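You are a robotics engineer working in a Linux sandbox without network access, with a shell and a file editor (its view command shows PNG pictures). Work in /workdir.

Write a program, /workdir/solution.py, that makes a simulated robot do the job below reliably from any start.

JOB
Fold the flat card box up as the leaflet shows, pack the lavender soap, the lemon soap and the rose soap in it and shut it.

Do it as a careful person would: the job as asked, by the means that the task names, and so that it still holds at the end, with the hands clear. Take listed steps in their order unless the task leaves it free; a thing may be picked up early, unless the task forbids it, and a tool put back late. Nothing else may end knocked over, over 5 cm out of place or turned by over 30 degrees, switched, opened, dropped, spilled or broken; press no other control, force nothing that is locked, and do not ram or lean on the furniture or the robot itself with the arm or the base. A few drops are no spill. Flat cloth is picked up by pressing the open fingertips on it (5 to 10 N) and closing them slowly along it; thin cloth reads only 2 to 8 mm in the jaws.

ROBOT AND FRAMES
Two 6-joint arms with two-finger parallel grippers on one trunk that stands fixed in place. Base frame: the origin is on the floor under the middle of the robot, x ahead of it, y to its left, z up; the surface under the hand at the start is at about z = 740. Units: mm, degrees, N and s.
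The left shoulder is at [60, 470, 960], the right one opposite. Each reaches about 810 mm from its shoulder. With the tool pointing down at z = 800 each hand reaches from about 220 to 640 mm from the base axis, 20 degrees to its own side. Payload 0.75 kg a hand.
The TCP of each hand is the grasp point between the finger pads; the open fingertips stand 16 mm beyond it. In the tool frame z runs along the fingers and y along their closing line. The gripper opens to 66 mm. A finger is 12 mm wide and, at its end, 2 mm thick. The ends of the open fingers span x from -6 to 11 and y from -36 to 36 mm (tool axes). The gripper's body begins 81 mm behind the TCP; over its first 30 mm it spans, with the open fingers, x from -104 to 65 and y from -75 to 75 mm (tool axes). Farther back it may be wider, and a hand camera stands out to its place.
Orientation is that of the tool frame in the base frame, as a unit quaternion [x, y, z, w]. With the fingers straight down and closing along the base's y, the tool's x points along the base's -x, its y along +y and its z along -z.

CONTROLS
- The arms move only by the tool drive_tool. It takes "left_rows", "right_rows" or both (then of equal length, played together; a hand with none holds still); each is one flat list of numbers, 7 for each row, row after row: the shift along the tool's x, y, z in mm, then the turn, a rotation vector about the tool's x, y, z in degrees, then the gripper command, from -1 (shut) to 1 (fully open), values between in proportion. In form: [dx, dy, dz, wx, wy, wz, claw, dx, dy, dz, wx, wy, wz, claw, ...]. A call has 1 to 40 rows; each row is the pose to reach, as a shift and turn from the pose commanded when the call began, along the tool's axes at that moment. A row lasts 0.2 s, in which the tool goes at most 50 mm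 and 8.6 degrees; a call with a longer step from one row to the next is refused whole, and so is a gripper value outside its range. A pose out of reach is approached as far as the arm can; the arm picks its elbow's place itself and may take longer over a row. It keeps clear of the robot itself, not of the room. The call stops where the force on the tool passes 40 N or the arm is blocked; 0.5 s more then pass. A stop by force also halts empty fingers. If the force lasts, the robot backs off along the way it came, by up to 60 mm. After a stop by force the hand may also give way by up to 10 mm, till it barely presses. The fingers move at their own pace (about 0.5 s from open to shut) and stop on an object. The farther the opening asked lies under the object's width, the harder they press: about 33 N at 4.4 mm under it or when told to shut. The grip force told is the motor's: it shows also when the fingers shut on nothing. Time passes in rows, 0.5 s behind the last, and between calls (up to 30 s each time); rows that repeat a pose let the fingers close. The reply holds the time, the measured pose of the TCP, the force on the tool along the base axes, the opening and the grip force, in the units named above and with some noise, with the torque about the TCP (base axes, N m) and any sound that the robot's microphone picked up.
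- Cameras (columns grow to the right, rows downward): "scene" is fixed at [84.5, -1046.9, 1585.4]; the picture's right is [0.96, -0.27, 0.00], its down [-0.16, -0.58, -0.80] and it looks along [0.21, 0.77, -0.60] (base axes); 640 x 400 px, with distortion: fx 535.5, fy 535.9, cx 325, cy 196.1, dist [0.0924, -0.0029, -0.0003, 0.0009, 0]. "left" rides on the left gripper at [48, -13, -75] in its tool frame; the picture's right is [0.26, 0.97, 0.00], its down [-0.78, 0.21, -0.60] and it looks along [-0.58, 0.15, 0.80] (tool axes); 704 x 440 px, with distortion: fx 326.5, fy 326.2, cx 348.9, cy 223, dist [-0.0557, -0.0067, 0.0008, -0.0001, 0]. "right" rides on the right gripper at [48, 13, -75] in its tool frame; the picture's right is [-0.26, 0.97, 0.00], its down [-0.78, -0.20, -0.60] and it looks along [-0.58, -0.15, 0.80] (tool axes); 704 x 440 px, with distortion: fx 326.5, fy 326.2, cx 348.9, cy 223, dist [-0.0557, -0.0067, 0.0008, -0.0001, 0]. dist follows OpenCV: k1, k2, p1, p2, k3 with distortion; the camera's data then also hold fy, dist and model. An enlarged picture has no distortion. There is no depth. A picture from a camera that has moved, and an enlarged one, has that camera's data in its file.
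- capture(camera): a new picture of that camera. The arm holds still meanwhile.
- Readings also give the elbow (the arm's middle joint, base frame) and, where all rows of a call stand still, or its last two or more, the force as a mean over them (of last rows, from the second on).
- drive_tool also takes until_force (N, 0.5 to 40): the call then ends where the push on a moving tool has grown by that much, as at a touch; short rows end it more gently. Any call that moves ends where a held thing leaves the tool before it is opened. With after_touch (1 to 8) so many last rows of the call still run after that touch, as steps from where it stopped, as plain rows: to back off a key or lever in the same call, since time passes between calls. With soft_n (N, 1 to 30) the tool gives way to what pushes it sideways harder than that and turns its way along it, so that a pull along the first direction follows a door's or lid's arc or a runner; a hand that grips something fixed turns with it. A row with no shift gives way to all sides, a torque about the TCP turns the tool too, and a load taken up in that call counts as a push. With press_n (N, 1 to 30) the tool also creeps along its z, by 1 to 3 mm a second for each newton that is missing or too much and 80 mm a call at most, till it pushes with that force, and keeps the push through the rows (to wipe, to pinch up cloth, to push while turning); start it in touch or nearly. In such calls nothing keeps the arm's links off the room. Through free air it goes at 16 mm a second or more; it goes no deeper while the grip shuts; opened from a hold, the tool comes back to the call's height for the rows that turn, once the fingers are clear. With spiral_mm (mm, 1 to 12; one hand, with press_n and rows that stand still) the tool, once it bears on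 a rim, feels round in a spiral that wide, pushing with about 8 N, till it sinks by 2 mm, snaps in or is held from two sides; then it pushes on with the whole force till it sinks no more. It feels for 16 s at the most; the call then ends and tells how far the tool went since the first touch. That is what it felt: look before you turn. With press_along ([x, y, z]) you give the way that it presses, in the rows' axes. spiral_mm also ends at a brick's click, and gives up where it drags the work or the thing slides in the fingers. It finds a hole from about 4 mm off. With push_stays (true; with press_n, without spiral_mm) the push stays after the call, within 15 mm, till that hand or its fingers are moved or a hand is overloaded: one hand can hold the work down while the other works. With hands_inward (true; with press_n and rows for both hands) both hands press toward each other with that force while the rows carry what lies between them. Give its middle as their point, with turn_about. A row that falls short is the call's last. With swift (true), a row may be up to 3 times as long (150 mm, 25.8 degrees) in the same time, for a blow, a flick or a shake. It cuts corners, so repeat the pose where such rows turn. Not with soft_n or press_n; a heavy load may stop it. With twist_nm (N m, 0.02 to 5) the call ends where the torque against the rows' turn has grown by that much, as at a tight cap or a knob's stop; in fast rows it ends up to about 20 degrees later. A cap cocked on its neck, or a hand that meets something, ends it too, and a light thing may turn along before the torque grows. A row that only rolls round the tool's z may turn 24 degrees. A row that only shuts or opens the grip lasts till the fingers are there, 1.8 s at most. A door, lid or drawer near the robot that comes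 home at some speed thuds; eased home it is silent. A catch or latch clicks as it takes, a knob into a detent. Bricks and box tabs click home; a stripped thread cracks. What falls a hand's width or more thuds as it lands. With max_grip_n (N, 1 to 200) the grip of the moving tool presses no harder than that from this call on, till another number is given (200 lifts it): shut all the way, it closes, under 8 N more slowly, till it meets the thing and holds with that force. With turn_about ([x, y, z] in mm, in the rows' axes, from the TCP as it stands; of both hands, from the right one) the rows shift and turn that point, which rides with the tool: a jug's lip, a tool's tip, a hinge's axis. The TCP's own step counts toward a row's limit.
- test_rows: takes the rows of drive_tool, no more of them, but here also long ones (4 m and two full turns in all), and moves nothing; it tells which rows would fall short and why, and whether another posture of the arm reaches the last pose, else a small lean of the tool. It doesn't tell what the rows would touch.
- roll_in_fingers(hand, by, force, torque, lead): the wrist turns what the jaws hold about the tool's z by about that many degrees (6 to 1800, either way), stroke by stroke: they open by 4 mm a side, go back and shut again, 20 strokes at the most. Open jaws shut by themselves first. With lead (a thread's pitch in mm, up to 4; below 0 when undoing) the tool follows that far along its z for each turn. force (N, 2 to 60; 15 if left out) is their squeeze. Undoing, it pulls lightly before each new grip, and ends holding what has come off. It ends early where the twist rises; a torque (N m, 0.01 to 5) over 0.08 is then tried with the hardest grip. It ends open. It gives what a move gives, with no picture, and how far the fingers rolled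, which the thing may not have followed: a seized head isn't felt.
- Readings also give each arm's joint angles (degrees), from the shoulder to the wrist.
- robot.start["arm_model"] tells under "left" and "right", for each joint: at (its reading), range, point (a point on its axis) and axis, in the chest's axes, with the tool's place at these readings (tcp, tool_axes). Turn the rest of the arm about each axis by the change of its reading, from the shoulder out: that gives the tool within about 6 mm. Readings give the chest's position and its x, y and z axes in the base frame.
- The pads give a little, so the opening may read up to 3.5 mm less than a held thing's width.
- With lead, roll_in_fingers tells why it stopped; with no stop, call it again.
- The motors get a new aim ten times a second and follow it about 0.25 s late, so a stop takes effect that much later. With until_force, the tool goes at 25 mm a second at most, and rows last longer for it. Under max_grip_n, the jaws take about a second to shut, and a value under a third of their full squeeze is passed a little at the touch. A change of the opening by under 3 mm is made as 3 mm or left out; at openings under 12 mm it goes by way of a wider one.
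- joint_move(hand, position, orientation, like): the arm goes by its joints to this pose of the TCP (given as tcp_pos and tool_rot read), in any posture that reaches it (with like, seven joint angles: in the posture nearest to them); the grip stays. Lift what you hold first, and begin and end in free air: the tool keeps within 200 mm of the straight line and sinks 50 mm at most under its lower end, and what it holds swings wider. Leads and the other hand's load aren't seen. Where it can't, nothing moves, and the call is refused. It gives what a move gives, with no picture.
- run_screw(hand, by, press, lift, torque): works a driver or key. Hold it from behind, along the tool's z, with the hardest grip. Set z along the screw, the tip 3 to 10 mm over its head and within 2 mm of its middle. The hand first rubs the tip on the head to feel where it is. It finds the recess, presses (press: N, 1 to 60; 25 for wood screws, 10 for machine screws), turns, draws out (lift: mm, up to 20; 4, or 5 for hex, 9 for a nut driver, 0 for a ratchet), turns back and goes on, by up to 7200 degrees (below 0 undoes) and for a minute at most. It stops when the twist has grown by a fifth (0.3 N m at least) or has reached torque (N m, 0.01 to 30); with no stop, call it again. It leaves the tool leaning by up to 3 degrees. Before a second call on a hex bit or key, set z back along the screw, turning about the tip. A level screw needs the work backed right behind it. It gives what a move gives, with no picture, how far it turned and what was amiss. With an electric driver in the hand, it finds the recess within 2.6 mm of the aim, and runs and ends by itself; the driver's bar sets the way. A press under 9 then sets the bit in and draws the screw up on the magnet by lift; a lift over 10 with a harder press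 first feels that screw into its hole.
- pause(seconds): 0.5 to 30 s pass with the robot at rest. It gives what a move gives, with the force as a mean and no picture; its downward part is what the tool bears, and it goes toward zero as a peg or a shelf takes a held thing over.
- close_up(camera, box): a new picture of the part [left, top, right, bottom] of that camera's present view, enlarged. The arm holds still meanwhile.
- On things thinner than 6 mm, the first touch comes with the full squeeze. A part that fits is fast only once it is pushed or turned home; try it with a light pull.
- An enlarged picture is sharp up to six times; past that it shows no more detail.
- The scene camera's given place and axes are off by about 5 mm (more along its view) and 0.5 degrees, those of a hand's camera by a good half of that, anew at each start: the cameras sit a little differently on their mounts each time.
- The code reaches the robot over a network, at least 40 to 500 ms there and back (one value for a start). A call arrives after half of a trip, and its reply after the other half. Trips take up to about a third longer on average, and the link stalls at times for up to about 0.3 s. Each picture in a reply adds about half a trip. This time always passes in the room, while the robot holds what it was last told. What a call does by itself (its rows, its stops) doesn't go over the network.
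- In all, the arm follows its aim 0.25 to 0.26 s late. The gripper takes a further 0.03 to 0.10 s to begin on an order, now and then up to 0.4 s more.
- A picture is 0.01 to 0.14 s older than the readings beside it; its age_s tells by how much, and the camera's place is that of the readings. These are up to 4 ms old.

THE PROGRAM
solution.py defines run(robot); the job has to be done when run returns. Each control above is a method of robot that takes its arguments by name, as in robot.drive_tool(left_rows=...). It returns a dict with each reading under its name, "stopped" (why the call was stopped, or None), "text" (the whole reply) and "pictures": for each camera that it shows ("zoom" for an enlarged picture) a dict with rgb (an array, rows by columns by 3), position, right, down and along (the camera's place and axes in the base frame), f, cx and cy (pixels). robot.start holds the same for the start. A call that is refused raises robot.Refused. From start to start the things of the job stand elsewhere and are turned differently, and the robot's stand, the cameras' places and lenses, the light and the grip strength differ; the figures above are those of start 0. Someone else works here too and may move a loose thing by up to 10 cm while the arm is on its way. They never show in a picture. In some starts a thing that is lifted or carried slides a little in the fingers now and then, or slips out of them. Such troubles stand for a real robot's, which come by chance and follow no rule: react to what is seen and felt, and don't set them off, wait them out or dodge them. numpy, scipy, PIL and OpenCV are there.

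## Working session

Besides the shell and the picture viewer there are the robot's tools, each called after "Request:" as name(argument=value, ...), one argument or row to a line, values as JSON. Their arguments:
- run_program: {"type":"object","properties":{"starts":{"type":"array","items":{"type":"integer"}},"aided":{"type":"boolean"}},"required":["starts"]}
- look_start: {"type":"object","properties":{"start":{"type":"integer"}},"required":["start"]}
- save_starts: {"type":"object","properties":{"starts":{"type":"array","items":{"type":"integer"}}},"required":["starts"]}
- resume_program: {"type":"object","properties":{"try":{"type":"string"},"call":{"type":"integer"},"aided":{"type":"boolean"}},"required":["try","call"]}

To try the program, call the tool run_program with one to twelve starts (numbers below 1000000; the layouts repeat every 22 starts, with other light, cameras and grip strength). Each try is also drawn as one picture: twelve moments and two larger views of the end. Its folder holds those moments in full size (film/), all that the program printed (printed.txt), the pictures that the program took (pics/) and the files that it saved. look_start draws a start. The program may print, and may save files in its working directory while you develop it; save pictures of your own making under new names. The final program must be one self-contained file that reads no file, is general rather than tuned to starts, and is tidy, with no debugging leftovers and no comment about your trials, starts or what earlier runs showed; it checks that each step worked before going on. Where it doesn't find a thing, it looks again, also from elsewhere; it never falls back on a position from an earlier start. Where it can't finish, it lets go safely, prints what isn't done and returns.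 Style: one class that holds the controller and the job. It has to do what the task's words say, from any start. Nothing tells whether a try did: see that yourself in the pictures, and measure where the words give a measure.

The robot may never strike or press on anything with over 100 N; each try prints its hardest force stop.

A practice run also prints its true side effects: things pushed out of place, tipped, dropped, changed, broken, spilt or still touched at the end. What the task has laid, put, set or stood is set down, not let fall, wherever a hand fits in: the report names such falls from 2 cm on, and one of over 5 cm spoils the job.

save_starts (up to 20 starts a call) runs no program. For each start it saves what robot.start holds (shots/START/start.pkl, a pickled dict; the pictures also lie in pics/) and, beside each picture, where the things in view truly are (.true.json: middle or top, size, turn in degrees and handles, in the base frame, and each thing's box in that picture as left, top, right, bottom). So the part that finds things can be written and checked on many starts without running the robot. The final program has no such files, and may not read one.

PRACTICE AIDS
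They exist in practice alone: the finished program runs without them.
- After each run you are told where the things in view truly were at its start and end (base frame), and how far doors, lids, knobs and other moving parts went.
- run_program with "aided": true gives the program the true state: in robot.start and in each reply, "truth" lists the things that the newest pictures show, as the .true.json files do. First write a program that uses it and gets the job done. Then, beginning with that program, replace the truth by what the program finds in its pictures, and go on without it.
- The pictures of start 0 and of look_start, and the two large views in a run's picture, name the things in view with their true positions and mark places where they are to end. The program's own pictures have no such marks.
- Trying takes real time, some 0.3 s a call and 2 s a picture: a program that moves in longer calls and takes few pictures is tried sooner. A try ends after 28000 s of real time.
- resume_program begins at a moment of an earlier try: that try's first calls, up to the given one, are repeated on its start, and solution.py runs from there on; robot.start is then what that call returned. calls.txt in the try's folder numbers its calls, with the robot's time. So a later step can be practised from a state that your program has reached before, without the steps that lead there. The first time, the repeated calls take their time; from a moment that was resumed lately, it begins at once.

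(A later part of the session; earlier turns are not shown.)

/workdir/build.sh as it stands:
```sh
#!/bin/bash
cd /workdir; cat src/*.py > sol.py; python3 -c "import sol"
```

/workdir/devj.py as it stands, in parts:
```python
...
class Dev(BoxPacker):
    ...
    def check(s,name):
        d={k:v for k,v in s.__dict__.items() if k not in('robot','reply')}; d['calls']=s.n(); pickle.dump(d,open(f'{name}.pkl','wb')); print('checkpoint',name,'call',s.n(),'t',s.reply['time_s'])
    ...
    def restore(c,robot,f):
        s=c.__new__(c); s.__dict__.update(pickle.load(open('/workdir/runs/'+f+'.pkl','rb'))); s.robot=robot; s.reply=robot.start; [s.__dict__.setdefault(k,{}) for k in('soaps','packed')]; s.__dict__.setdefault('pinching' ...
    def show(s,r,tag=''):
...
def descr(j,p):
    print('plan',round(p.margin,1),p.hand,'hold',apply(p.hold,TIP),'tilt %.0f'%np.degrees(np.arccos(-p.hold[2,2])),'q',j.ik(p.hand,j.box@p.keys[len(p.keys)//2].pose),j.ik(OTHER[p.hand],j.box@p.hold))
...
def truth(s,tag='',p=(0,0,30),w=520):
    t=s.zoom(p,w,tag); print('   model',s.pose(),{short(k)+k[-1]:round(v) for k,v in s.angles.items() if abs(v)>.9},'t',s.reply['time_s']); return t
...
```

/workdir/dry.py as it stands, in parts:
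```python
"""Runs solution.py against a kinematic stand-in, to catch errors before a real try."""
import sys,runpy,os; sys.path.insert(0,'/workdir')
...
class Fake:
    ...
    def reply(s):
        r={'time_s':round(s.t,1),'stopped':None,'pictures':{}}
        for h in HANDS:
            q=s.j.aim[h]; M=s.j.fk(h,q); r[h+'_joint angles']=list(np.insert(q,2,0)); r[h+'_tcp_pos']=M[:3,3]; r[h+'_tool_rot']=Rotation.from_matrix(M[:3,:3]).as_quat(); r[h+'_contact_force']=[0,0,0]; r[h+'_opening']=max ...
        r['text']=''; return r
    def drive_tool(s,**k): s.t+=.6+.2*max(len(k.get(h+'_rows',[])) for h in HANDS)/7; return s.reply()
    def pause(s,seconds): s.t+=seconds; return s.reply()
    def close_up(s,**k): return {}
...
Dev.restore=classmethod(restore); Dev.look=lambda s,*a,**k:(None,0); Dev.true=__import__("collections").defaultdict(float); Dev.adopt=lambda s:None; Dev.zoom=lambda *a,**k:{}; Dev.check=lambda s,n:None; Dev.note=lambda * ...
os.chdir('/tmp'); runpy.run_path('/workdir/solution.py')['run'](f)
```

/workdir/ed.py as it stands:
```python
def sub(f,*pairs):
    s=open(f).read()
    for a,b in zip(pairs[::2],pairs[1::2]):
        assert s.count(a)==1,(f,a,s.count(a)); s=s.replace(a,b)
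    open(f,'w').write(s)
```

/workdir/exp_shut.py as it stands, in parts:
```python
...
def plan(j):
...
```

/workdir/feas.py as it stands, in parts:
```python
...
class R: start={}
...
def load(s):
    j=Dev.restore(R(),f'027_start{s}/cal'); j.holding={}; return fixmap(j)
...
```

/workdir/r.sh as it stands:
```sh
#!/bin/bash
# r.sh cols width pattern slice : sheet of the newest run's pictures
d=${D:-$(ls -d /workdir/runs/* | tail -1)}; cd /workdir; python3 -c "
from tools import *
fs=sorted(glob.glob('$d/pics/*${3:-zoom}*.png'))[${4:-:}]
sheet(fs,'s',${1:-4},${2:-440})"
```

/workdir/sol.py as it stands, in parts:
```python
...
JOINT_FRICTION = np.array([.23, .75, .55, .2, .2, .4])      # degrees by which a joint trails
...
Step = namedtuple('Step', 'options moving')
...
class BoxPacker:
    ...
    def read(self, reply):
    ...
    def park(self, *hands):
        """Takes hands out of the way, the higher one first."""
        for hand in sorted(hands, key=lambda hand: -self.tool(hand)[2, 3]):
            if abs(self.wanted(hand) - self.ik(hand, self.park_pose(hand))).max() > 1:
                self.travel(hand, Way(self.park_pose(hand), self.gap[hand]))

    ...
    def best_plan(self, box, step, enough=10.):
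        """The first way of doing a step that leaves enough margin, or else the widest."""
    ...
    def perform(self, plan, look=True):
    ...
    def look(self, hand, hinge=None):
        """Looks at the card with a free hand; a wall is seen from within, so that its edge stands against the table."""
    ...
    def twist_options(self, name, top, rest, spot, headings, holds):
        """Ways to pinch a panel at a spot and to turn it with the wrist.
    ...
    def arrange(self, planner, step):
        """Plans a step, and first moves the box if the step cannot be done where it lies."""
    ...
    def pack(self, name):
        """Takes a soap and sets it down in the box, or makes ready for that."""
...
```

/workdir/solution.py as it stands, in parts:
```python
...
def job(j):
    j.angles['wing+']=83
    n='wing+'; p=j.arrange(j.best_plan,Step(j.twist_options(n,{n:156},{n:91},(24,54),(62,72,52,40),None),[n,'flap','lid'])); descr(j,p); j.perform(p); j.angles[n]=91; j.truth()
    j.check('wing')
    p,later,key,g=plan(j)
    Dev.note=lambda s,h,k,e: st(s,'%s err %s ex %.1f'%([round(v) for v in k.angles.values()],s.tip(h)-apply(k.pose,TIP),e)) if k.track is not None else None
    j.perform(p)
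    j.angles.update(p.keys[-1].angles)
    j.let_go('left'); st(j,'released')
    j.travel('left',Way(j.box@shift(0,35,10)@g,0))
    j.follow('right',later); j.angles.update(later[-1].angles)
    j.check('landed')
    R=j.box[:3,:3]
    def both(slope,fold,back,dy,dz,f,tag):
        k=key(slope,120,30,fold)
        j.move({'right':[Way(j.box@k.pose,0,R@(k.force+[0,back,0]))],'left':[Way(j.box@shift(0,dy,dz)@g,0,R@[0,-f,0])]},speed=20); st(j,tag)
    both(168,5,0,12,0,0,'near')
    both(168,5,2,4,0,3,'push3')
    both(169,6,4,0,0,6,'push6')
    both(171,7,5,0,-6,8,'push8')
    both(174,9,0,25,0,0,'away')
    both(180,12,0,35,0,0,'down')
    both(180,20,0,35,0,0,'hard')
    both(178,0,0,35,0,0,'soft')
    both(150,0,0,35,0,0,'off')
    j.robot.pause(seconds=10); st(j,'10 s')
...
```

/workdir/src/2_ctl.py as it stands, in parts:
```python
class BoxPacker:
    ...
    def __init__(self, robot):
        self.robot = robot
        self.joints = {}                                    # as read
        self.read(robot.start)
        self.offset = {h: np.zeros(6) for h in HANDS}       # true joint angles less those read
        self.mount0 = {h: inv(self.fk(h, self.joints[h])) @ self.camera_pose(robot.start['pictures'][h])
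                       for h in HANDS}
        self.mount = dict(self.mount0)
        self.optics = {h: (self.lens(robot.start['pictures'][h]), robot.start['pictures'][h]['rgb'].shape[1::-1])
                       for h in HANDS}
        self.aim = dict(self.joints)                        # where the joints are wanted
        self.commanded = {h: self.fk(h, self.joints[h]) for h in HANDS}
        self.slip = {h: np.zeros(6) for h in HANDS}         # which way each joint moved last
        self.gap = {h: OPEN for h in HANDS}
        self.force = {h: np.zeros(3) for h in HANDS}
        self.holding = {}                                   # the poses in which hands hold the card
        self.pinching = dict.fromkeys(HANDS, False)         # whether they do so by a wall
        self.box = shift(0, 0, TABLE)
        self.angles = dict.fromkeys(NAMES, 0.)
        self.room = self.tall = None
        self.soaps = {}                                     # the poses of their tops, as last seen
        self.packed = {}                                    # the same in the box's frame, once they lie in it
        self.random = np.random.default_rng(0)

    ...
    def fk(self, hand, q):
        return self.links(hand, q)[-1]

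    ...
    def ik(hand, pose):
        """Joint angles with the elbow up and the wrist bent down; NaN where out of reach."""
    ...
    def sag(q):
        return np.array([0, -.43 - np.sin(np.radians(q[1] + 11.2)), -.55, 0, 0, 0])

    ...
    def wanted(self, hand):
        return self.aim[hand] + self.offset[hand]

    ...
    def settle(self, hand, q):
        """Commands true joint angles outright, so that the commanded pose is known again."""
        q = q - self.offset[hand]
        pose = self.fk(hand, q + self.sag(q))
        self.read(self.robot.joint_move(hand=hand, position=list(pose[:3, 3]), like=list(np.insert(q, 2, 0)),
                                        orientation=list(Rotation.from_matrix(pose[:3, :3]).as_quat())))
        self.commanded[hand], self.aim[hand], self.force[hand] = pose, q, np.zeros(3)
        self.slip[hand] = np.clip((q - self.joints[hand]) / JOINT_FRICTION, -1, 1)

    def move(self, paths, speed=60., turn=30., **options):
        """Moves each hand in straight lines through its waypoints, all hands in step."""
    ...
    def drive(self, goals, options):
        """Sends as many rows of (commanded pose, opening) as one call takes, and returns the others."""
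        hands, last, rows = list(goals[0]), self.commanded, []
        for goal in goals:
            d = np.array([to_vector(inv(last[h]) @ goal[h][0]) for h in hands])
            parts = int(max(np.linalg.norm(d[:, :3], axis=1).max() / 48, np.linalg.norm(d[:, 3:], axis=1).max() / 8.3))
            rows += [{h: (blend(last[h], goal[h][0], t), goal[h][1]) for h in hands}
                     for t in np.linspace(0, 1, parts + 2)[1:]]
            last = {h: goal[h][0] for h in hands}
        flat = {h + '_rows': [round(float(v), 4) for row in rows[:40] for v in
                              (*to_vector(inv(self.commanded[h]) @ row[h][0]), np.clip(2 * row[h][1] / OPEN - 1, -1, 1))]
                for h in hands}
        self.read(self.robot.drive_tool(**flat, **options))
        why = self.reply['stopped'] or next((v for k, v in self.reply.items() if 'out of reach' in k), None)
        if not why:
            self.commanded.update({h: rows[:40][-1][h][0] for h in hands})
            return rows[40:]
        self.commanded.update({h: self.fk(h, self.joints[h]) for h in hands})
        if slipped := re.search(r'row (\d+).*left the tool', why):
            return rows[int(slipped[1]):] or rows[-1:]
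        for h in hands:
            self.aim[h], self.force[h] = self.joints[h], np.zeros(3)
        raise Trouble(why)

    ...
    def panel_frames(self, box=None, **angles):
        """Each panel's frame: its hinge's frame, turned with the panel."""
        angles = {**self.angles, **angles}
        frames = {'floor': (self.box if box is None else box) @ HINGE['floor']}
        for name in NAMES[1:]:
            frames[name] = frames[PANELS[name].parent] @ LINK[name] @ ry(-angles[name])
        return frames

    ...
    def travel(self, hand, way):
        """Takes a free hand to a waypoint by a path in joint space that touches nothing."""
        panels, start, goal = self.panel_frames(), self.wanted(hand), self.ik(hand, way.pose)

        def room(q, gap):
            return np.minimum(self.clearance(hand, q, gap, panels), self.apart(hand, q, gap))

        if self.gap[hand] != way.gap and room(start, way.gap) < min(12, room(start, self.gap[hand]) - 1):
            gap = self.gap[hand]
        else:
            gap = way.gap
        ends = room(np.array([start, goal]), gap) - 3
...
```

Request:
resume_program(
  try="057_start1",
  call=456,
  aided=true,
)

```text
start 1: the program ran to its end; ended at 1238 s after 34 calls; force stops 1, the hardest at 40 N; side effects: soap box lid is still touched; picture: runs/059_start1/film.png
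truly, at the start (base frame, mm): flat card box middle [339.0, -127.0, 741.0], turned 135.0 degrees; lavender soap middle [496.0, 158.0, 761.0], turned -131.0 degrees; flat card box inside top [338.0, -129.0, 743.0], turned 135.0 degrees; lemon soap middle [553.0, 102.0, 761.0], turned -136.0 degrees; rose soap middle [610.0, 46.0, 761.0], turned -130.0 degrees; flat card box left side middle [421.0, -209.0, 741.0], turned to 0.0 degrees (shut 90.0, open 0.0); flat card box left back ear middle [336.0, -294.0, 741.0], turned to 0.0 degrees (shut 90.0, open 0.0); flat card box left front ear middle [507.0, -123.0, 741.0], turned to -0.0 degrees (shut 90.0, open 0.0); flat card box back wall middle [254.0, -213.0, 741.0], turned to -0.0 degrees (shut 90.0, open 0.0); flat card box right front ear middle [344.0, 41.0, 741.0], turned to -0.0 degrees (shut 90.0, open 0.0); flat card box front wall middle [425.0, -42.0, 741.0], turned to -0.0 degrees (shut 90.0, open 0.0); card box leaflet middle [556.0, -477.0, 873.0], turned -126.0 degrees; flat card box left lid wing middle [245.0, -372.0, 741.0], turned to 0.0 degrees (shut 90.0, open 0.0); flat card box wall top middle [444.0, -23.0, 741.0], turned to -0.0 degrees (shut 90.0, open 0.0); flat card box inner wall middle [463.0, -4.0, 741.0], turned to 0.0 degrees (shut 90.0, open 0.0); flat card box right side middle [257.0, -46.0, 741.0], turned to 0.0 degrees (shut 90.0, open 0.0)
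truly, at the end (base frame, mm): flat card box middle [404.0, 19.0, 741.0], turned 169.0 degrees; lavender soap middle [354.0, -21.0, 754.0], turned -101.0 degrees; flat card box inside top [403.0, 18.0, 743.0], turned 169.0 degrees; lemon soap middle [425.0, -34.0, 754.0], turned -101.0 degrees; rose soap middle [410.0, 54.0, 754.0], turned 169.0 degrees; flat card box lid middle [397.0, -15.0, 857.0], turned to 41.6 degrees (shut 90.0, open 0.0); flat card box wall top middle [422.0, 111.0, 790.0], turned to 82.9 degrees (shut 90.0, open 0.0); flat card box inner wall middle [421.0, 107.0, 767.0], turned to 96.1 degrees (shut 90.0, open 0.0); flat card box lid flap middle [412.0, 62.0, 914.0], turned to 80.4 degrees (shut 90.0, open 0.0); flat card box front wall middle [422.0, 114.0, 766.0], turned to 89.4 degrees (shut 90.0, open 0.0); flat card box left lid wing middle [490.0, -17.0, 847.0], turned to 76.1 degrees (shut 90.0, open 0.0); flat card box right lid wing middle [314.0, 18.0, 847.0], turned to 87.9 degrees (shut 90.0, open 0.0); flat card box right side middle [314.0, 37.0, 766.0], turned to 90.3 degrees (shut 90.0, open 0.0); flat card box back wall middle [385.0, -75.0, 766.0], turned to 90.7 degrees (shut 90.0, open 0.0); flat card box left side middle [494.0, 2.0, 766.0], turned to 88.6 degrees (shut 90.0, open 0.0); flat card box left back ear middle [450.0, -82.0, 766.0], turned to 95.0 degrees (shut 90.0, open 0.0)
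truly, parts that move: flat card box left side turns from 90 (shut) to 0 (open) degrees: 0 at the start, 0 to 89.9 on the way, 88.6 at the end; flat card box left back ear turns from 90 (shut) to 0 (open) degrees: 0 at the start, 0 to 95 on the way, 95 at the end; flat card box left front ear turns from 90 (shut) to 0 (open) degrees: -0 at the start, -0 to 90 on the way, 90 at the end; flat card box back wall turns from 90 (shut) to 0 (open) degrees: -0 at the start, -0 to 90.8 on the way, 90.7 at the end; flat card box right front ear turns from 90 (shut) to 0 (open) degrees: -0 at the start, -0 to 89.6 on the way, 89.6 at the end; flat card box front wall turns from 90 (shut) to 0 (open) degrees: -0 at the start, -0 to 89.9 on the way, 89.4 at the end; flat card box left lid wing turns from 90 (shut) to 0 (open) degrees: 0 at the start, 0 to 83.4 on the way, 76.1 at the end; flat card box wall top turns from 90 (shut) to 0 (open) degrees: -0 at the start, -0 to 83.5 on the way, 82.9 at the end
[80, 24] err [1.7 0.2 2.1] ex -0.9 [389.0, -17.0, 741.0] 170.0 0 {'iw': 97, 'fw': 90, 'wt': 84, 'lf': 80, 'rfe': 90, 'l': 9, 'lfe': 90, 'llw': 81, 'rlw': 88, 'rs': 90, 'ls': 90}
     tips [  1.7 -71.5 192.3] [-0.6 96.7 17.5] F [-5.5 -6.5 -0.3] [-3.3  4.1 12.6]
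  truth [90, 30] err [3.1 0.7 3.3] ex 0.1 [389.0, -17.0, 741.0] 170.0 0 {'iw': 97, 'fw': 90, 'wt': 84, 'l': 28, 'rfe': 90, 'lf': 80, 'lfe': 90, 'llw': 81, 'rlw': 88, 'rs': 90, 'ls': 90}
     tips [  3.1 -32.1 166.6] [-0.6 96.7 17.5] F [-4.7 -7.7  1.1] [-3.9  3.8 14.6]
  truth released [389.0, -17.0, 741.0] 170.0 0 {'wt': 83, 'l': 28, 'lf': 80, 'iw': 96, 'fw': 89, 'lfe': 90, 'rfe': 90, 'llw': 81, 'rlw': 88, 'ls': 90, 'rs': 90}
     tips [  3.  -30.9 166.4] [ 3.3 93.  78.3] F [-3.8 -6.3  1.4] [ 1.6  0.5 -4.6]
  truth [90, 42] err [2.2 2.2 5. ] ex 1.6 [389.0, -17.0, 741.0] 170.0 0 {'l': 39, 'wt': 83, 'lf': 80, 'fw': 89, 'iw': 96, 'lfe': 90, 'llw': 81, 'rfe': 90, 'rlw': 88, 'bw': 90, 'lbe': 90}
     tips [  2.2 -12.4 148.1] [  6.4 115.   85.7] F [-4.6 -8.1  1.9] [-6.1  2.9  3.1]
  truth [90, 54] err [ 5.6  5.2 18.6] ex 8.0 [394.0, -3.0, 741.0] 170.0 0 {'l': 42, 'wt': 83, 'lf': 80, 'fw': 89, 'iw': 96, 'rfe': 90, 'lfe': 90, 'llw': 77, 'rlw': 88, 'bw': 91, 'lbe': 94}
     tips [  5.6   4.9 140.3] [  6.5 114.8  85.7] F [ -4.2 -13.2  14.8] [-4.6  2.3  2.3]
  truth [90, 65] err [10.2  9.6 37.8] ex 8.0 [401.0, 12.0, 741.0] 169.0 0 {'l': 42, 'wt': 83, 'lf': 80, 'iw': 96, 'fw': 89, 'rfe': 90, 'llw': 76, 'lfe': 90, 'rlw': 88, 'rs': 90, 'bw': 91}
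     tips [ 10.2  21.3 139.9] [  6.6 114.7  85.6] F [ -7.5 -18.5  27.2] [-4.2  2.5  2.3]
  ! 1237.5 stopped in row 3 (right hand): the force on the tool passed its limit at 40 N (the readings are from after the stop); the commanded pose is now the measured one {}
 File "/workdir/sol.py", line 891, in follow
    self.move({hand: pending, other: braces} if braces else {hand: pending}, key.speed, max_grip_n=key.squeeze)
    ~~~~~~~~~^^^^^^^^^^^^^^^^^^^^^^^^^^^^^^^^^^^^^^^^^^^^^^^^^^^^^^^^^^^^^^^^^^^^^^^^^^^^^^^^^^^^^^^^^^^^^^^^^^
  File "/workdir/sol.py", line 334, in move
    self.play(rows, **options)
    ~~~~~~~~~^^^^^^^^^^^^^^^^^
  File "/workdir/sol.py", line 351, in play
    goals = self.drive(goals, options)
  File "/workdir/sol.py", line 375, in drive
    raise Trouble(why)
sol.Trouble: stopped in row 3 (right hand): the force on the tool passed its limit at 40 N (the readings are from after the stop); the commanded pose is now the measured one

end t 1237.5 real 290
```

```bash
cd /workdir && cut -c1-250 runs/059_start1/printed.txt; ./r.sh 4 470 zoom -16:
```

```text
plan 10.0 right hold [ 0.  93.1 19.5] tilt 0 q [  6.8  15.4 141.  112.2  39.2 -33. ] [  49.    46.1   73.4    0.4   60.3 -140.3]
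  ! 1170.5 stopped in row 27 (right hand): the held thing left the tool; the commanded pose is now the measured one {}
  truth  [388.0, -18.0, 741.0] 170.0 0 {'iw': 97, 'fw': 90, 'wt': 84, 'llw': 81, 'rs': 90, 'lf': 79, 'ls': 90, 'l': -3, 'rbe': 86}
   model [387.6 -15.4 742.5  -9.1] {'s+': 90, 's-': 90, 'fe+': 90, 'fe-': 90, 'be+': 89, 'be-': 86, 'fwl': 90, 'wtp': 83, 'iwl': 97, 'bwl': 16, 'ld': 5, 'w+': 91, 'w-': 88, 'fp': 81} t 1182.4
checkpoint wing call 466 t 1182.4
18 options
plan 10.0 right hold [-0.1 93.  19.5] tilt 0 q [ 23.9  -0.8 125.3  58.4  44.1  -6.9] [  49.    46.1   73.4    0.4   60.3 -140.3]
guide 10 (45, 0, 0, 90)
  truth [34, 11] err [4.3 2.2 6.4] ex -2.0 [389.0, -17.0, 741.0] 170.0 0 {'iw': 97, 'fw': 90, 'wt': 84, 'lf': 80, 'rfe': 90, 'lfe': 90, 'l': 3, 'rs': 90, 'llw': 81, 'ls': 90, 'rlw': 88}
     tips [   4.3 -255.7  154.3] [-0.7 96.8 17.5] F [-1.  -0.3 -7.2] [-3.6  5.1 13.5]
  truth [53, 17] err [ 3.5 -1.3  1.4] ex -1.6 [389.0, -17.0, 741.0] 170.0 0 {'iw': 97, 'fw': 90, 'wt': 84, 'lf': 80, 'rfe': 90, 'lfe': 90, 'l': 6, 'llw': 81, 'rs': 90, 'rlw': 88, 'ls': 90}
     tips [   3.5 -184.9  197.4] [-0.7 96.8 17.5] F [-7.3 -5.2 -0.6] [-3.2  2.6 13. ]
  truth [67, 21] err [ 2.4 -0.6  0.7] ex -1.2 [389.0, -17.0, 741.0] 170.0 0 {'iw': 97, 'fw': 90, 'wt': 84, 'lf': 80, 'rfe': 90, 'lfe': 90, 'l': 8, 'llw': 81, 'rlw': 88, 'rs': 90, 'ls': 90}
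     tips [   2.4 -122.9  204.8] [-0.6 96.7 17.5] F [-4.9 -6.6 -0.6] [-0.4  1.4 13.3]
  truth [80, 24] err [1.7 0.2 2.1] ex -0.9 [389.0, -17.0, 741.0] 170.0 0 {'iw': 97, 'fw': 90, 'wt': 84, 'lf': 80, 'rfe': 90, 'l': 9, 'lfe': 90, 'llw': 81, 'rlw': 88, 'rs': 90, 'ls': 90}
     tips [  1.7 -71.5 192.3] [-0.6 96.7 17.5] F [-5.5 -6.5 -0.3] [-3.3  4.1 12.6]
  truth [90, 30] err [3.1 0.7 3.3] ex 0.1 [389.0, -17.0, 741.0] 170.0 0 {'iw': 97, 'fw': 90, 'wt': 84, 'l': 28, 'rfe': 90, 'lf': 80, 'lfe': 90, 'llw': 81, 'rlw': 88, 'rs': 90, 'ls': 90}
     tips [  3.1 -32.1 166.6] [-0.6 96.7 17.5] F [-4.7 -7.7  1.1] [-3.9  3.8 14.6]
  truth released [389.0, -17.0, 741.0] 170.0 0 {'wt': 83, 'l': 28, 'lf': 80, 'iw': 96, 'fw': 89, 'lfe': 90, 'rfe': 90, 'llw': 81, 'rlw': 88, 'ls': 90, 'rs': 90}
     tips [  3.  -30.9 166.4] [ 3.3 93.  78.3] F [-3.8 -6.3  1.4] [ 1.6  0.5 -4.6]
  truth [90, 42] err [2.2 2.2 5. ] ex 1.6 [389.0, -17.0, 741.0] 170.0 0 {'l': 39, 'wt': 83, 'lf': 80, 'fw': 89, 'iw': 96, 'lfe': 90, 'llw': 81, 'rfe': 90, 'rlw': 88, 'bw': 90, 'lbe': 90}
     tips [  2.2 -12.4 148.1] [  6.4 115.   85.7] F [-4.6 -8.1  1.9] [-6.1  2.9  3.1]
  truth [90, 54] err [ 5.6  5.2 18.6] ex 8.0 [394.0, -3.0, 741.0] 170.0 0 {'l': 42, 'wt': 83, 'lf': 80, 'fw': 89, 'iw': 96, 'rfe': 90, 'lfe': 90, 'llw': 77, 'rlw': 88, 'bw': 91, 'lbe': 94}
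     tips [  5.6   4.9 140.3] [  6.5 114.8  85.7] F [ -4.2 -13.2  14.8] [-4.6  2.3  2.3]
  truth [90, 65] err [10.2  9.6 37.8] ex 8.0 [401.0, 12.0, 741.0] 169.0 0 {'l': 42, 'wt': 83, 'lf': 80, 'iw': 96, 'fw': 89, 'rfe': 90, 'llw': 76, 'lfe': 90, 'rlw': 88, 'rs': 90, 'bw': 91}
     tips [ 10.2  21.3 139.9] [  6.6 114.7  85.6] F [ -7.5 -18.5  27.2] [-4.2  2.5  2.3]
  ! 1237.5 stopped in row 3 (right hand): the force on the tool passed its limit at 40 N (the readings are from after the stop); the commanded pose is now the measured one {}
 File "/workdir/sol.py", line 891, in follow
    self.move({hand: pending, other: braces} if braces else {hand: pending}, key.speed, max_grip_n=key.squeeze)
    ~~~~~~~~~^^^^^^^^^^^^^^^^^^^^^^^^^^^^^^^^^^^^^^^^^^^^^^^^^^^^^^^^^^^^^^^^^^^^^^^^^^^^^^^^^^^^^^^^^^^^^^^^^^
  File "/workdir/sol.py", line 334, in move
    self.play(rows, **options)
    ~~~~~~~~~^^^^^^^^^^^^^^^^^
  File "/workdir/sol.py", line 351, in play
    goals = self.drive(goals, options)
  File "/workdir/sol.py", line 375, in drive
    raise Trouble(why)
sol.Trouble: stopped in row 3 (right hand): the force on the tool passed its limit at 40 N (the readings are from after the stop); the commanded pose is now the measured one

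end t 1237.5 real 290
```

View /workdir/v/s.png

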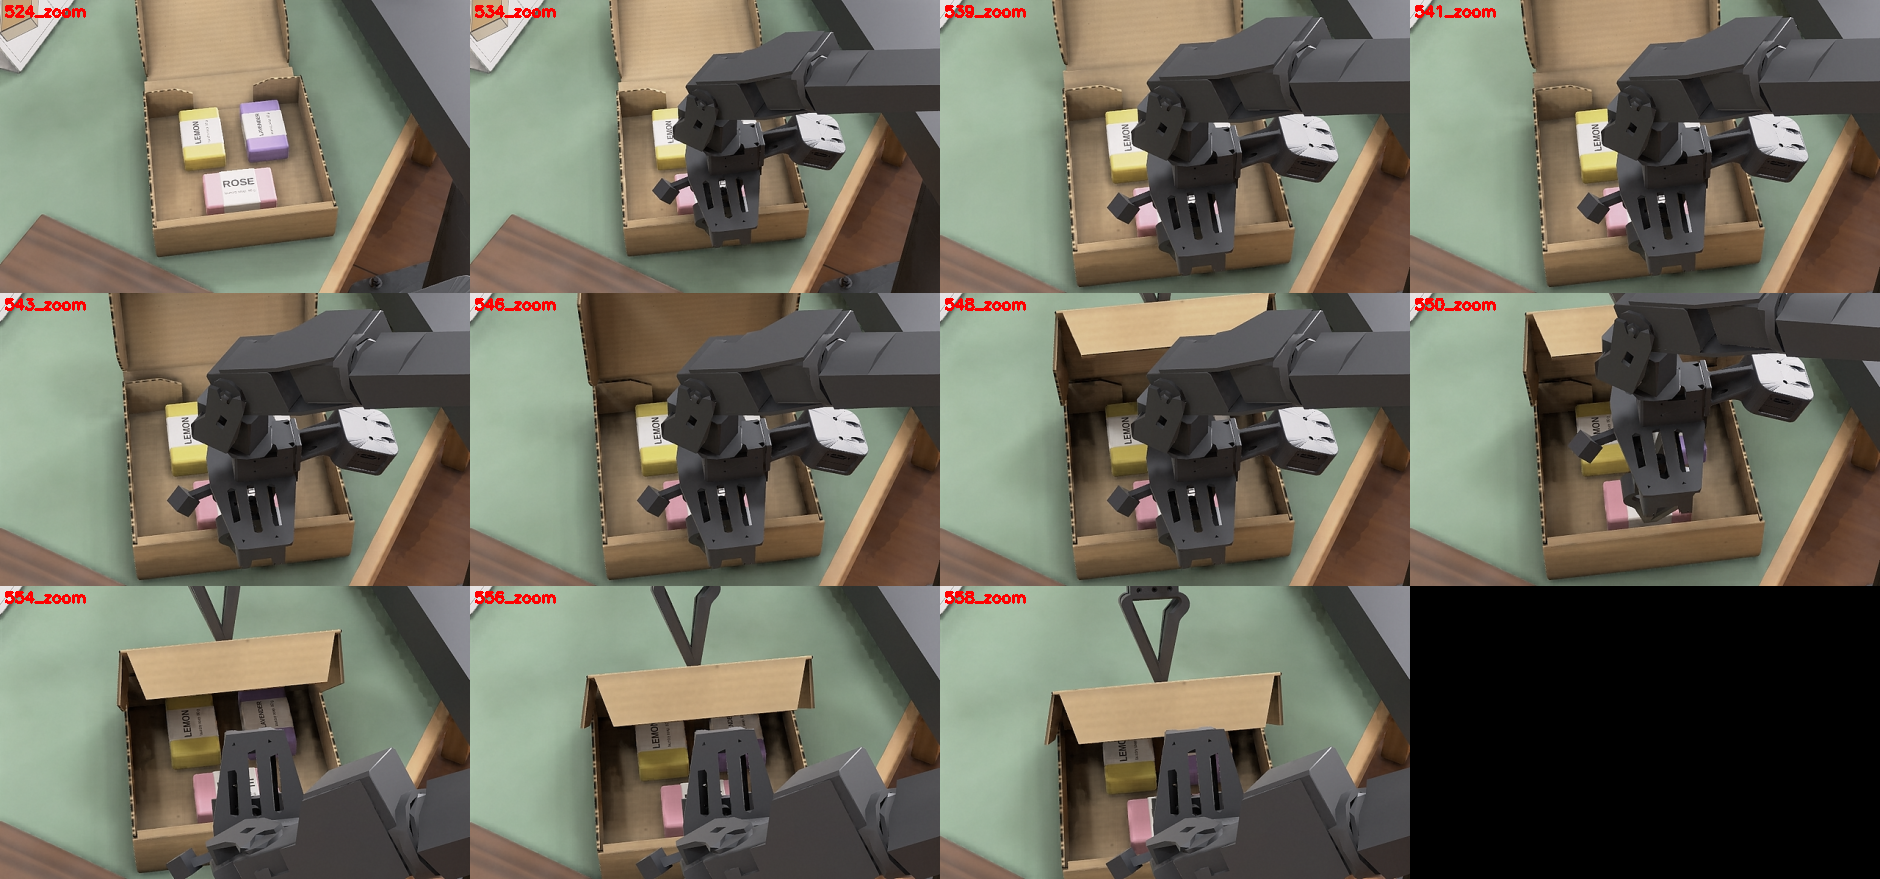

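```bash
cd /workdir && export OMP_NUM_THREADS=1 OPENBLAS_NUM_THREADS=1 && python3 - <<'E'
from feas import *
L=pickle.load(open('runs/059_start1/log.pkl','rb')); j=Dev.restore(R(),'059_start1/wing')
for i,(n,k,r) in enumerate(L):
    if r.get('stopped') and 'left the tool' in r['stopped']:
        for m in (i-1,i,i+1,i+2):
            print(L[m][0],{a:len(b)//7 for a,b in L[m][1].items() if 'rows' in a},L[m][2]['time_s'],[(L[m][2][h+'_tcp_pos'],L[m][2][h+'_contact_force'],L[m][2][h+'_opening']) for h in HANDS])
        print(r['text'])
        for h in HANDS:
            q=np.delete(np.array(r[h+'_joint angles']),2); print(h,(j.fk(h,q+j.sag(q))-j.fk(h,q))[:3,3]@j.box[:3,:3])
E
```

```text
drive_tool {'right_rows': 15} 1163.2 [([400.0, 71.2, 773.9], [3.0, -3.4, 4.1], 8.1), ([427.0, -341.7, 866.7], [-8.0, 1.3, 0.6], 50.0)]
drive_tool {'right_rows': 31, 'left_rows': 31} 1170.5 [([399.3, 70.4, 773.7], [5.0, -6.6, 3.3], 8.1), ([400.7, -308.4, 829.7], [-1.8, -0.2, -1.8], 0.0)]
drive_tool {'right_rows': 5, 'left_rows': 5} 1172.5 [([399.3, 70.4, 773.5], [1.1, -1.4, 12.4], 8.1), ([400.1, -306.5, 828.9], [2.8, 0.7, 4.1], 0.0)]
pause {} 1177.5 [([399.3, 70.4, 773.5], [0.6, -1.0, 12.7], 8.1), ([400.3, -308.0, 828.2], [1.8, -0.1, 3.3], 0.0)]
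time_s: 1170.5
left_tcp_pos: [399.3, 70.4, 773.7]
left_tool_rot: [0.996, -0.092, 0.005, 0.013]
left_contact_force: [5.0, -6.6, 3.3]
left_ft_torque: [0.26, 0.15, -0.07]
left_opening: 8.1
left_grip_force: 32.7
left_joint angles: [49.4, 46.6, 0.0, 73.2, 0.7, 58.6, -141.5]
left_elbow: [229.0, 272.9, 1123.1]
right_tcp_pos: [400.7, -308.4, 829.7]
right_tool_rot: [0.471, 0.779, 0.414, 0.007]
right_contact_force: [-1.8, -0.2, -1.8]
right_ft_torque: [0.06, -0.07, 0.04]
right_opening: 0.0
right_grip_force: 25.9
right_joint angles: [7.5, 15.4, 0.0, 139.8, 105.4, 37.1, -27.4]
right_elbow: [196.0, -452.1, 1232.8]
left joints allow a turn about the tool's z of: [30.0, -310.0]
right joints allow a turn about the tool's z of: [200.0, -140.0]
chest position: [-0.1, -0.0, 959.9]
chest axes: [[1.0, 0.0, 0.0001], [0.0, 1.0, 0.0], [-0.0001, 0.0, 1.0]]
stopped in row 27 (right hand): the held thing left the tool; the commanded pose is now the measured one
left [ 5.6 -4.7 14.4]
right [5.5 1.7 7.7]
```

```bash
cd /workdir && export OMP_NUM_THREADS=1 OPENBLAS_NUM_THREADS=1 && python3 - <<'E'
from ed import sub
sub('src/2_ctl.py','''        self.commanded.update({h: self.fk(h, self.joints[h]) for h in hands})
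        if slipped''','''        self.commanded.update({h: self.fk(h, self.joints[h] + .7 * self.sag(self.joints[h])) for h in hands})
        self.unsure.update(hands)
        if slipped''','''        self.slip[hand] = np.clip((q - self.joints[hand]) / JOINT_FRICTION, -1, 1)
''','''        self.slip[hand] = np.clip((q - self.joints[hand]) / JOINT_FRICTION, -1, 1)
        self.unsure.discard(hand)
''','''        panels, start, goal = self.panel_frames(), self.wanted(hand), self.ik(hand, way.pose)
''','''        if hand in self.unsure:
            self.settle(hand, self.wanted(hand))
        panels, start, goal = self.panel_frames(), self.wanted(hand), self.ik(hand, way.pose)
''','''        self.slip = {h:''','''        self.unsure = set()                                 # hands whose commanded pose a stop has changed
        self.slip = {h:''')
sub('devj.py',"s.scene0=s.__dict__.get('scene0');","s.__dict__.setdefault('unsure',set()); s.scene0=s.__dict__.get('scene0');")
sub('dry.py',"    def pause(","    def joint_move(s,**k): return s.reply()\n    def pause(")
E
./build.sh; cat > /tmp/w.py <<'E'
import sys; sys.path.insert(0,'/workdir')
from exp_shut import *
j=Dev.restore(R(),'057_start1/soaps'); n='wing+'
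for spot in ((24,54),(24,30),(24,0)):
  for head in (-60,-40,-20,0,20,40,52,62):
    p=j.best_plan(j.box,Step(j.twist_options(n,{n:156},{n:91},spot,(head,),None),[n])); print(spot,head,p.margin,p.hand)
E
python3 /tmp/w.py
```

```text
(24, 54) -60 0.0 None
(24, 54) -40 0.0 None
(24, 54) -20 0.0 None
(24, 54) 0 0.0 None
(24, 54) 20 0.0 None
(24, 54) 40 0.0 None
(24, 54) 52 0.0 None
(24, 54) 62 0.0 None
(24, 30) -60 0.0 None
(24, 30) -40 0.0 None
(24, 30) -20 0.0 None
(24, 30) 0 0.0 None
(24, 30) 20 0.0 None
(24, 30) 40 0.0 None
(24, 30) 52 0.0 None
(24, 30) 62 0.0 None
(24, 0) -60 0.0 None
(24, 0) -40 0.0 None
(24, 0) -20 0.0 None
(24, 0) 0 0.0 None
(24, 0) 20 0.0 None
(24, 0) 40 0.0 None
(24, 0) 52 0.0 None
(24, 0) 62 0.0 None
```

```bash
cd /workdir && export OMP_NUM_THREADS=1 OPENBLAS_NUM_THREADS=1 && python3 - <<'E'
from ed import sub
s=open('solution.py').read()
a=s.index("    j.angles['wing+']=83"); b=s.index("    p,later,key,g=plan(j)")
s=s[:a]+'''    j.angles.update({'wing+':84,'wing-':88,'flap':0,'back wall':33})
    n='wing+'; p=j.arrange(j.best_plan,Step(j.twist_options(n,{n:156},{n:91},(24,54),(62,72,52),None),[n,'flap','lid'])); descr(j,p); j.perform(p); j.angles[n]=91; j.truth('',(0,-100,100),600)
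    print('look',j.look('right','back wall')); bw=j.angles['back wall']; n='flap'
    p=j.arrange(j.best_plan,Step(j.twist_options(n,{n:132,'back wall':bw-12,'lid':0},{n:76,'back wall':bw-6,'lid':4},(22,0),(0,20,-20,35,-35),None),LID)); descr(j,p); j.perform(p)
    j.angles.update({n:76,'back wall':bw-8,'lid':5}); print('look',j.look('right','back wall')); j.truth('',(0,-100,100),600)
    j.check('flap')
    for n in HUES:
        for k in range(4):
            try: j.pack(n)
            except Trouble as e: print('trouble',e)
            if n in j.packed: break
    j.park('left'); j.truth(); j.check('soaps')
    shut(j)
def shut(j):
'''+s[b:]
s=s.replace("'057_start1/soaps'","'056_start1/wings'")
open('solution.py','w').write(s)
E
sed -i 's/^os.chdir/Dev.pack=lambda s,n:s.packed.update({n:np.eye(4)})\nos.chdir/' dry.py; python3 dry.py | grep -v tips
```

```text
plan 5.5 right hold [ 0.  93.1 19.5] tilt 0 q [ 48.7  -5.2 141.4 -59.7  18.7   6.8] [44.  57.1 51.4  0.3 71.4 10.6]
   model [415.5  -2.2 742.5 -33.3] {'s+': 90, 's-': 90, 'fe+': 90, 'fe-': 90, 'be+': 89, 'be-': 86, 'fwl': 90, 'wtp': 83, 'iwl': 98, 'bwl': 33, 'ld': 6, 'w+': 91, 'w-': 88} t 16.2
look (None, 0)
carry left [385. -20.] -9.259827337491352
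plan 10.0 right hold [ 0.  93.1 19.5] tilt 0 q [ 43.1  22.3 103.9 -20.3  82.7  60.2] [  49.6   46.5   72.6    0.4   60.7 -139.9]
look (None, 0)
   model [385.  -20.  742.5  -9.3] {'s+': 90, 's-': 90, 'fe+': 90, 'fe-': 90, 'be+': 89, 'be-': 86, 'fwl': 90, 'wtp': 83, 'iwl': 98, 'bwl': 25, 'ld': 5, 'w+': 91, 'w-': 88, 'fp': 76} t 58.6
   model [385.  -20.  742.5  -9.3] {'s+': 90, 's-': 90, 'fe+': 90, 'fe-': 90, 'be+': 89, 'be-': 86, 'fwl': 90, 'wtp': 83, 'iwl': 98, 'bwl': 25, 'ld': 5, 'w+': 91, 'w-': 88, 'fp': 76} t 64.6
18 options
plan 10.0 right hold [ 0.  93.1 19.5] tilt 0 q [ 23.6  -1.6 126.   58.3  44.3  -6.8] [  49.6   46.5   72.6    0.4   60.7 -139.9]
guide 10 (45, 0, 0, 90)
end t 129.0 real 2
```

Request:
resume_program(
  try="056_start1",
  call=362,
  aided=true,
)

```text
start 1: the program ran to its end; ended at 1279 s after 140 calls; force stops 0; side effects: none; picture: runs/060_start1/film.png
truly, at the start (base frame, mm): flat card box middle [339.0, -127.0, 741.0], turned 135.0 degrees; lavender soap middle [496.0, 158.0, 761.0], turned -131.0 degrees; flat card box inside top [338.0, -129.0, 743.0], turned 135.0 degrees; lemon soap middle [553.0, 102.0, 761.0], turned -136.0 degrees; rose soap middle [610.0, 46.0, 761.0], turned -130.0 degrees; flat card box left side middle [421.0, -209.0, 741.0], turned to 0.0 degrees (shut 90.0, open 0.0); flat card box left back ear middle [336.0, -294.0, 741.0], turned to 0.0 degrees (shut 90.0, open 0.0); flat card box left front ear middle [507.0, -123.0, 741.0], turned to -0.0 degrees (shut 90.0, open 0.0); flat card box back wall middle [254.0, -213.0, 741.0], turned to -0.0 degrees (shut 90.0, open 0.0); flat card box right front ear middle [344.0, 41.0, 741.0], turned to -0.0 degrees (shut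 90.0, open 0.0); flat card box front wall middle [425.0, -42.0, 741.0], turned to -0.0 degrees (shut 90.0, open 0.0); card box leaflet middle [556.0, -477.0, 873.0], turned -126.0 degrees; flat card box left lid wing middle [245.0, -372.0, 741.0], turned to 0.0 degrees (shut 90.0, open 0.0); flat card box wall top middle [444.0, -23.0, 741.0], turned to -0.0 degrees (shut 90.0, open 0.0); flat card box inner wall middle [463.0, -4.0, 741.0], turned to 0.0 degrees (shut 90.0, open 0.0); flat card box right side middle [257.0, -46.0, 741.0], turned to 0.0 degrees (shut 90.0, open 0.0)
truly, at the end (base frame, mm): flat card box middle [371.0, -34.0, 741.0], turned 170.0 degrees; flat card box inside top [371.0, -36.0, 743.0], turned 170.0 degrees; rose soap middle [374.0, 0.0, 754.0], turned 173.0 degrees; flat card box lid flap middle [389.0, 67.0, 801.0], turned to -12.0 degrees (shut 90.0, open 0.0); flat card box wall top middle [387.0, 58.0, 790.0], turned to 82.9 degrees (shut 90.0, open 0.0); flat card box front wall middle [388.0, 61.0, 766.0], turned to 89.4 degrees (shut 90.0, open 0.0); flat card box lid middle [370.0, -41.0, 793.0], turned to 90.7 degrees (shut 90.0, open 0.0); flat card box left lid wing middle [457.0, -52.0, 774.0], turned to 87.8 degrees (shut 90.0, open 0.0); flat card box right lid wing middle [284.0, -23.0, 774.0], turned to 87.9 degrees (shut 90.0, open 0.0); flat card box left side middle [462.0, -50.0, 766.0], turned to 89.9 degrees (shut 90.0, open 0.0); flat card box back wall middle [355.0, -130.0, 766.0], turned to 87.2 degrees (shut 90.0, open 0.0); flat card box right side middle [281.0, -19.0, 766.0], turned to 90.3 degrees (shut 90.0, open 0.0); flat card box left back ear middle [419.0, -137.0, 766.0], turned to 89.4 degrees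 (shut 90.0, open 0.0); soap board middle [553.0, 102.0, 745.0], turned -134.0 degrees
truly, parts that move: flat card box left side turns from 90 (shut) to 0 (open) degrees: 0 at the start, 0 to 90 on the way, 89.9 at the end; flat card box left back ear turns from 90 (shut) to 0 (open) degrees: 0 at the start, 0 to 90 on the way, 89.4 at the end; flat card box left front ear turns from 90 (shut) to 0 (open) degrees: -0 at the start, -0 to 89.7 on the way, 89.6 at the end; flat card box back wall turns from 90 (shut) to 0 (open) degrees: -0 at the start, -0 to 90.5 on the way, 87.2 at the end; flat card box right front ear turns from 90 (shut) to 0 (open) degrees: -0 at the start, -0 to 89.8 on the way, 89.6 at the end; flat card box front wall turns from 90 (shut) to 0 (open) degrees: -0 at the start, -0 to 90.3 on the way, 89.4 at the end; flat card box left lid wing turns from 90 (shut) to 0 (open) degrees: 0 at the start, 0 to 147.4 on the way, 87.8 at the end; flat card box wall top turns from 90 (shut) to 0 (open) degrees: -0 at the start, -0 to 83.8 on the way, 82.9 at the end
21.2  74.6] F [-4.7 -9.2  4.9] [ 5.1 -1.1 -4. ]
checkpoint landed call 482 t 1239.8
  truth near [374.0, -22.0, 741.0] 170.0 0 {'lf': 73, 'l': 80, 'wt': 83, 'fw': 89, 'iw': 96, 'rfe': 90, 'llw': 88, 'rlw': 88, 'ls': 90, 'rs': 90, 'bw': 90}
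     tips [-1.3 19.1 71.2] [ 2.2 97.3 64.4] F [-3.5 -8.1  2.7] [-6.4  4.6  3.1]
  truth push3 [375.0, -25.0, 741.0] 170.0 0 {'lf': 67, 'wt': 83, 'l': 84, 'fw': 90, 'iw': 96, 'rfe': 90, 'llw': 88, 'rlw': 88, 'ls': 90, 'rs': 90, 'bw': 87}
     tips [-1.5 19.5 71. ] [ 4.5 92.1 64.2] F [-2.9 -7.5  4.4] [-7.3  7.6  4.1]
  truth push6 [374.0, -28.0, 741.0] 170.0 0 {'lf': 66, 'wt': 83, 'l': 84, 'fw': 90, 'iw': 96, 'rfe': 90, 'rlw': 88, 'llw': 88, 'rs': 90, 'ls': 90, 'bw': 86}
     tips [-2.2 21.3 70.9] [ 4.8 87.2 64.4] F [ -2.6 -10.3   3.4] [-6.8  8.3  3.3]
  truth push8 [373.0, -32.0, 741.0] 170.0 0 {'lf': 59, 'wt': 83, 'l': 86, 'fw': 90, 'iw': 96, 'rfe': 90, 'rlw': 88, 'llw': 88, 'rs': 90, 'ls': 90, 'bw': 87}
     tips [-3.7 23.7 67.5] [ 3.8 82.  62.2] F [-2.2 -9.6  7.2] [-6.1 10.3  5.8]
  truth away [372.0, -33.0, 741.0] 170.0 0 {'l': 88, 'lf': 40, 'wt': 83, 'fw': 90, 'iw': 96, 'rfe': 90, 'rlw': 88, 'llw': 88, 'rs': 90, 'ls': 90, 'bw': 88}
     tips [-6.3 25.1 60.1] [ -0.8 109.8  63.4] F [-0.2  0.6  7.1] [ 7.2 -4.7 -6. ]
  truth down [372.0, -33.0, 741.0] 170.0 0 {'l': 93, 'lf': -44, 'wt': 83, 'fw': 89, 'iw': 96, 'rfe': 90, 'rlw': 88, 'rs': 90, 'llw': 88, 'ls': 90, 'bw': 87}
     tips [-5.8 25.3 50.6] [ -0.6 120.4  61.8] F [-3.  -5.  15.5] [ 8.8 -3.4 -5.7]
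  truth hard [372.0, -33.0, 741.0] 170.0 0 {'l': 95, 'lf': -68, 'wt': 83, 'fw': 89, 'iw': 96, 'rfe': 90, 'rlw': 88, 'rs': 90, 'llw': 88, 'ls': 90, 'bw': 87}
     tips [-6.  24.9 45.3] [ -1.4 120.8  62.6] F [ 2.9  7.3 15.7] [ 6.8 -3.5 -4.4]
  truth soft [371.0, -34.0, 741.0] 170.0 0 {'l': 91, 'lf': -12, 'wt': 83, 'fw': 89, 'iw': 96, 'rfe': 90, 'rlw': 88, 'llw': 88, 'rs': 90, 'ls': 90, 'bw': 87}
     tips [-5.  24.3 55.5] [ -1.6 121.   62.9] F [-0.  -0.4 -3.7] [ 6.2 -3.5 -5. ]
  truth off [371.0, -34.0, 741.0] 170.0 0 {'lf': -12, 'wt': 83, 'fw': 89, 'l': 91, 'iw': 96, 'rfe': 90, 'llw': 88, 'rlw': 88, 'ls': 90, 'rs': 90, 'bw': 87}
     tips [ -1.5  -6.1 108.9] [ -1.5 121.2  63.3] F [ 5.9  9.9 -2.2] [ 5.  -2.8 -5. ]
  truth 10 s [371.0, -34.0, 741.0] 170.0 0 {'lf': -12, 'wt': 83, 'fw': 89, 'l': 91, 'iw': 96, 'rfe': 90, 'llw': 88, 'rlw': 88, 'ls': 90, 'bw': 87, 'rs': 90}
     tips [ -1.5  -6.1 108.9] [ -1.5 121.2  63.3] F [ 5.9  9.9 -2.2] [ 5.  -2.8 -5. ]
end t 1266.4 real 705
```

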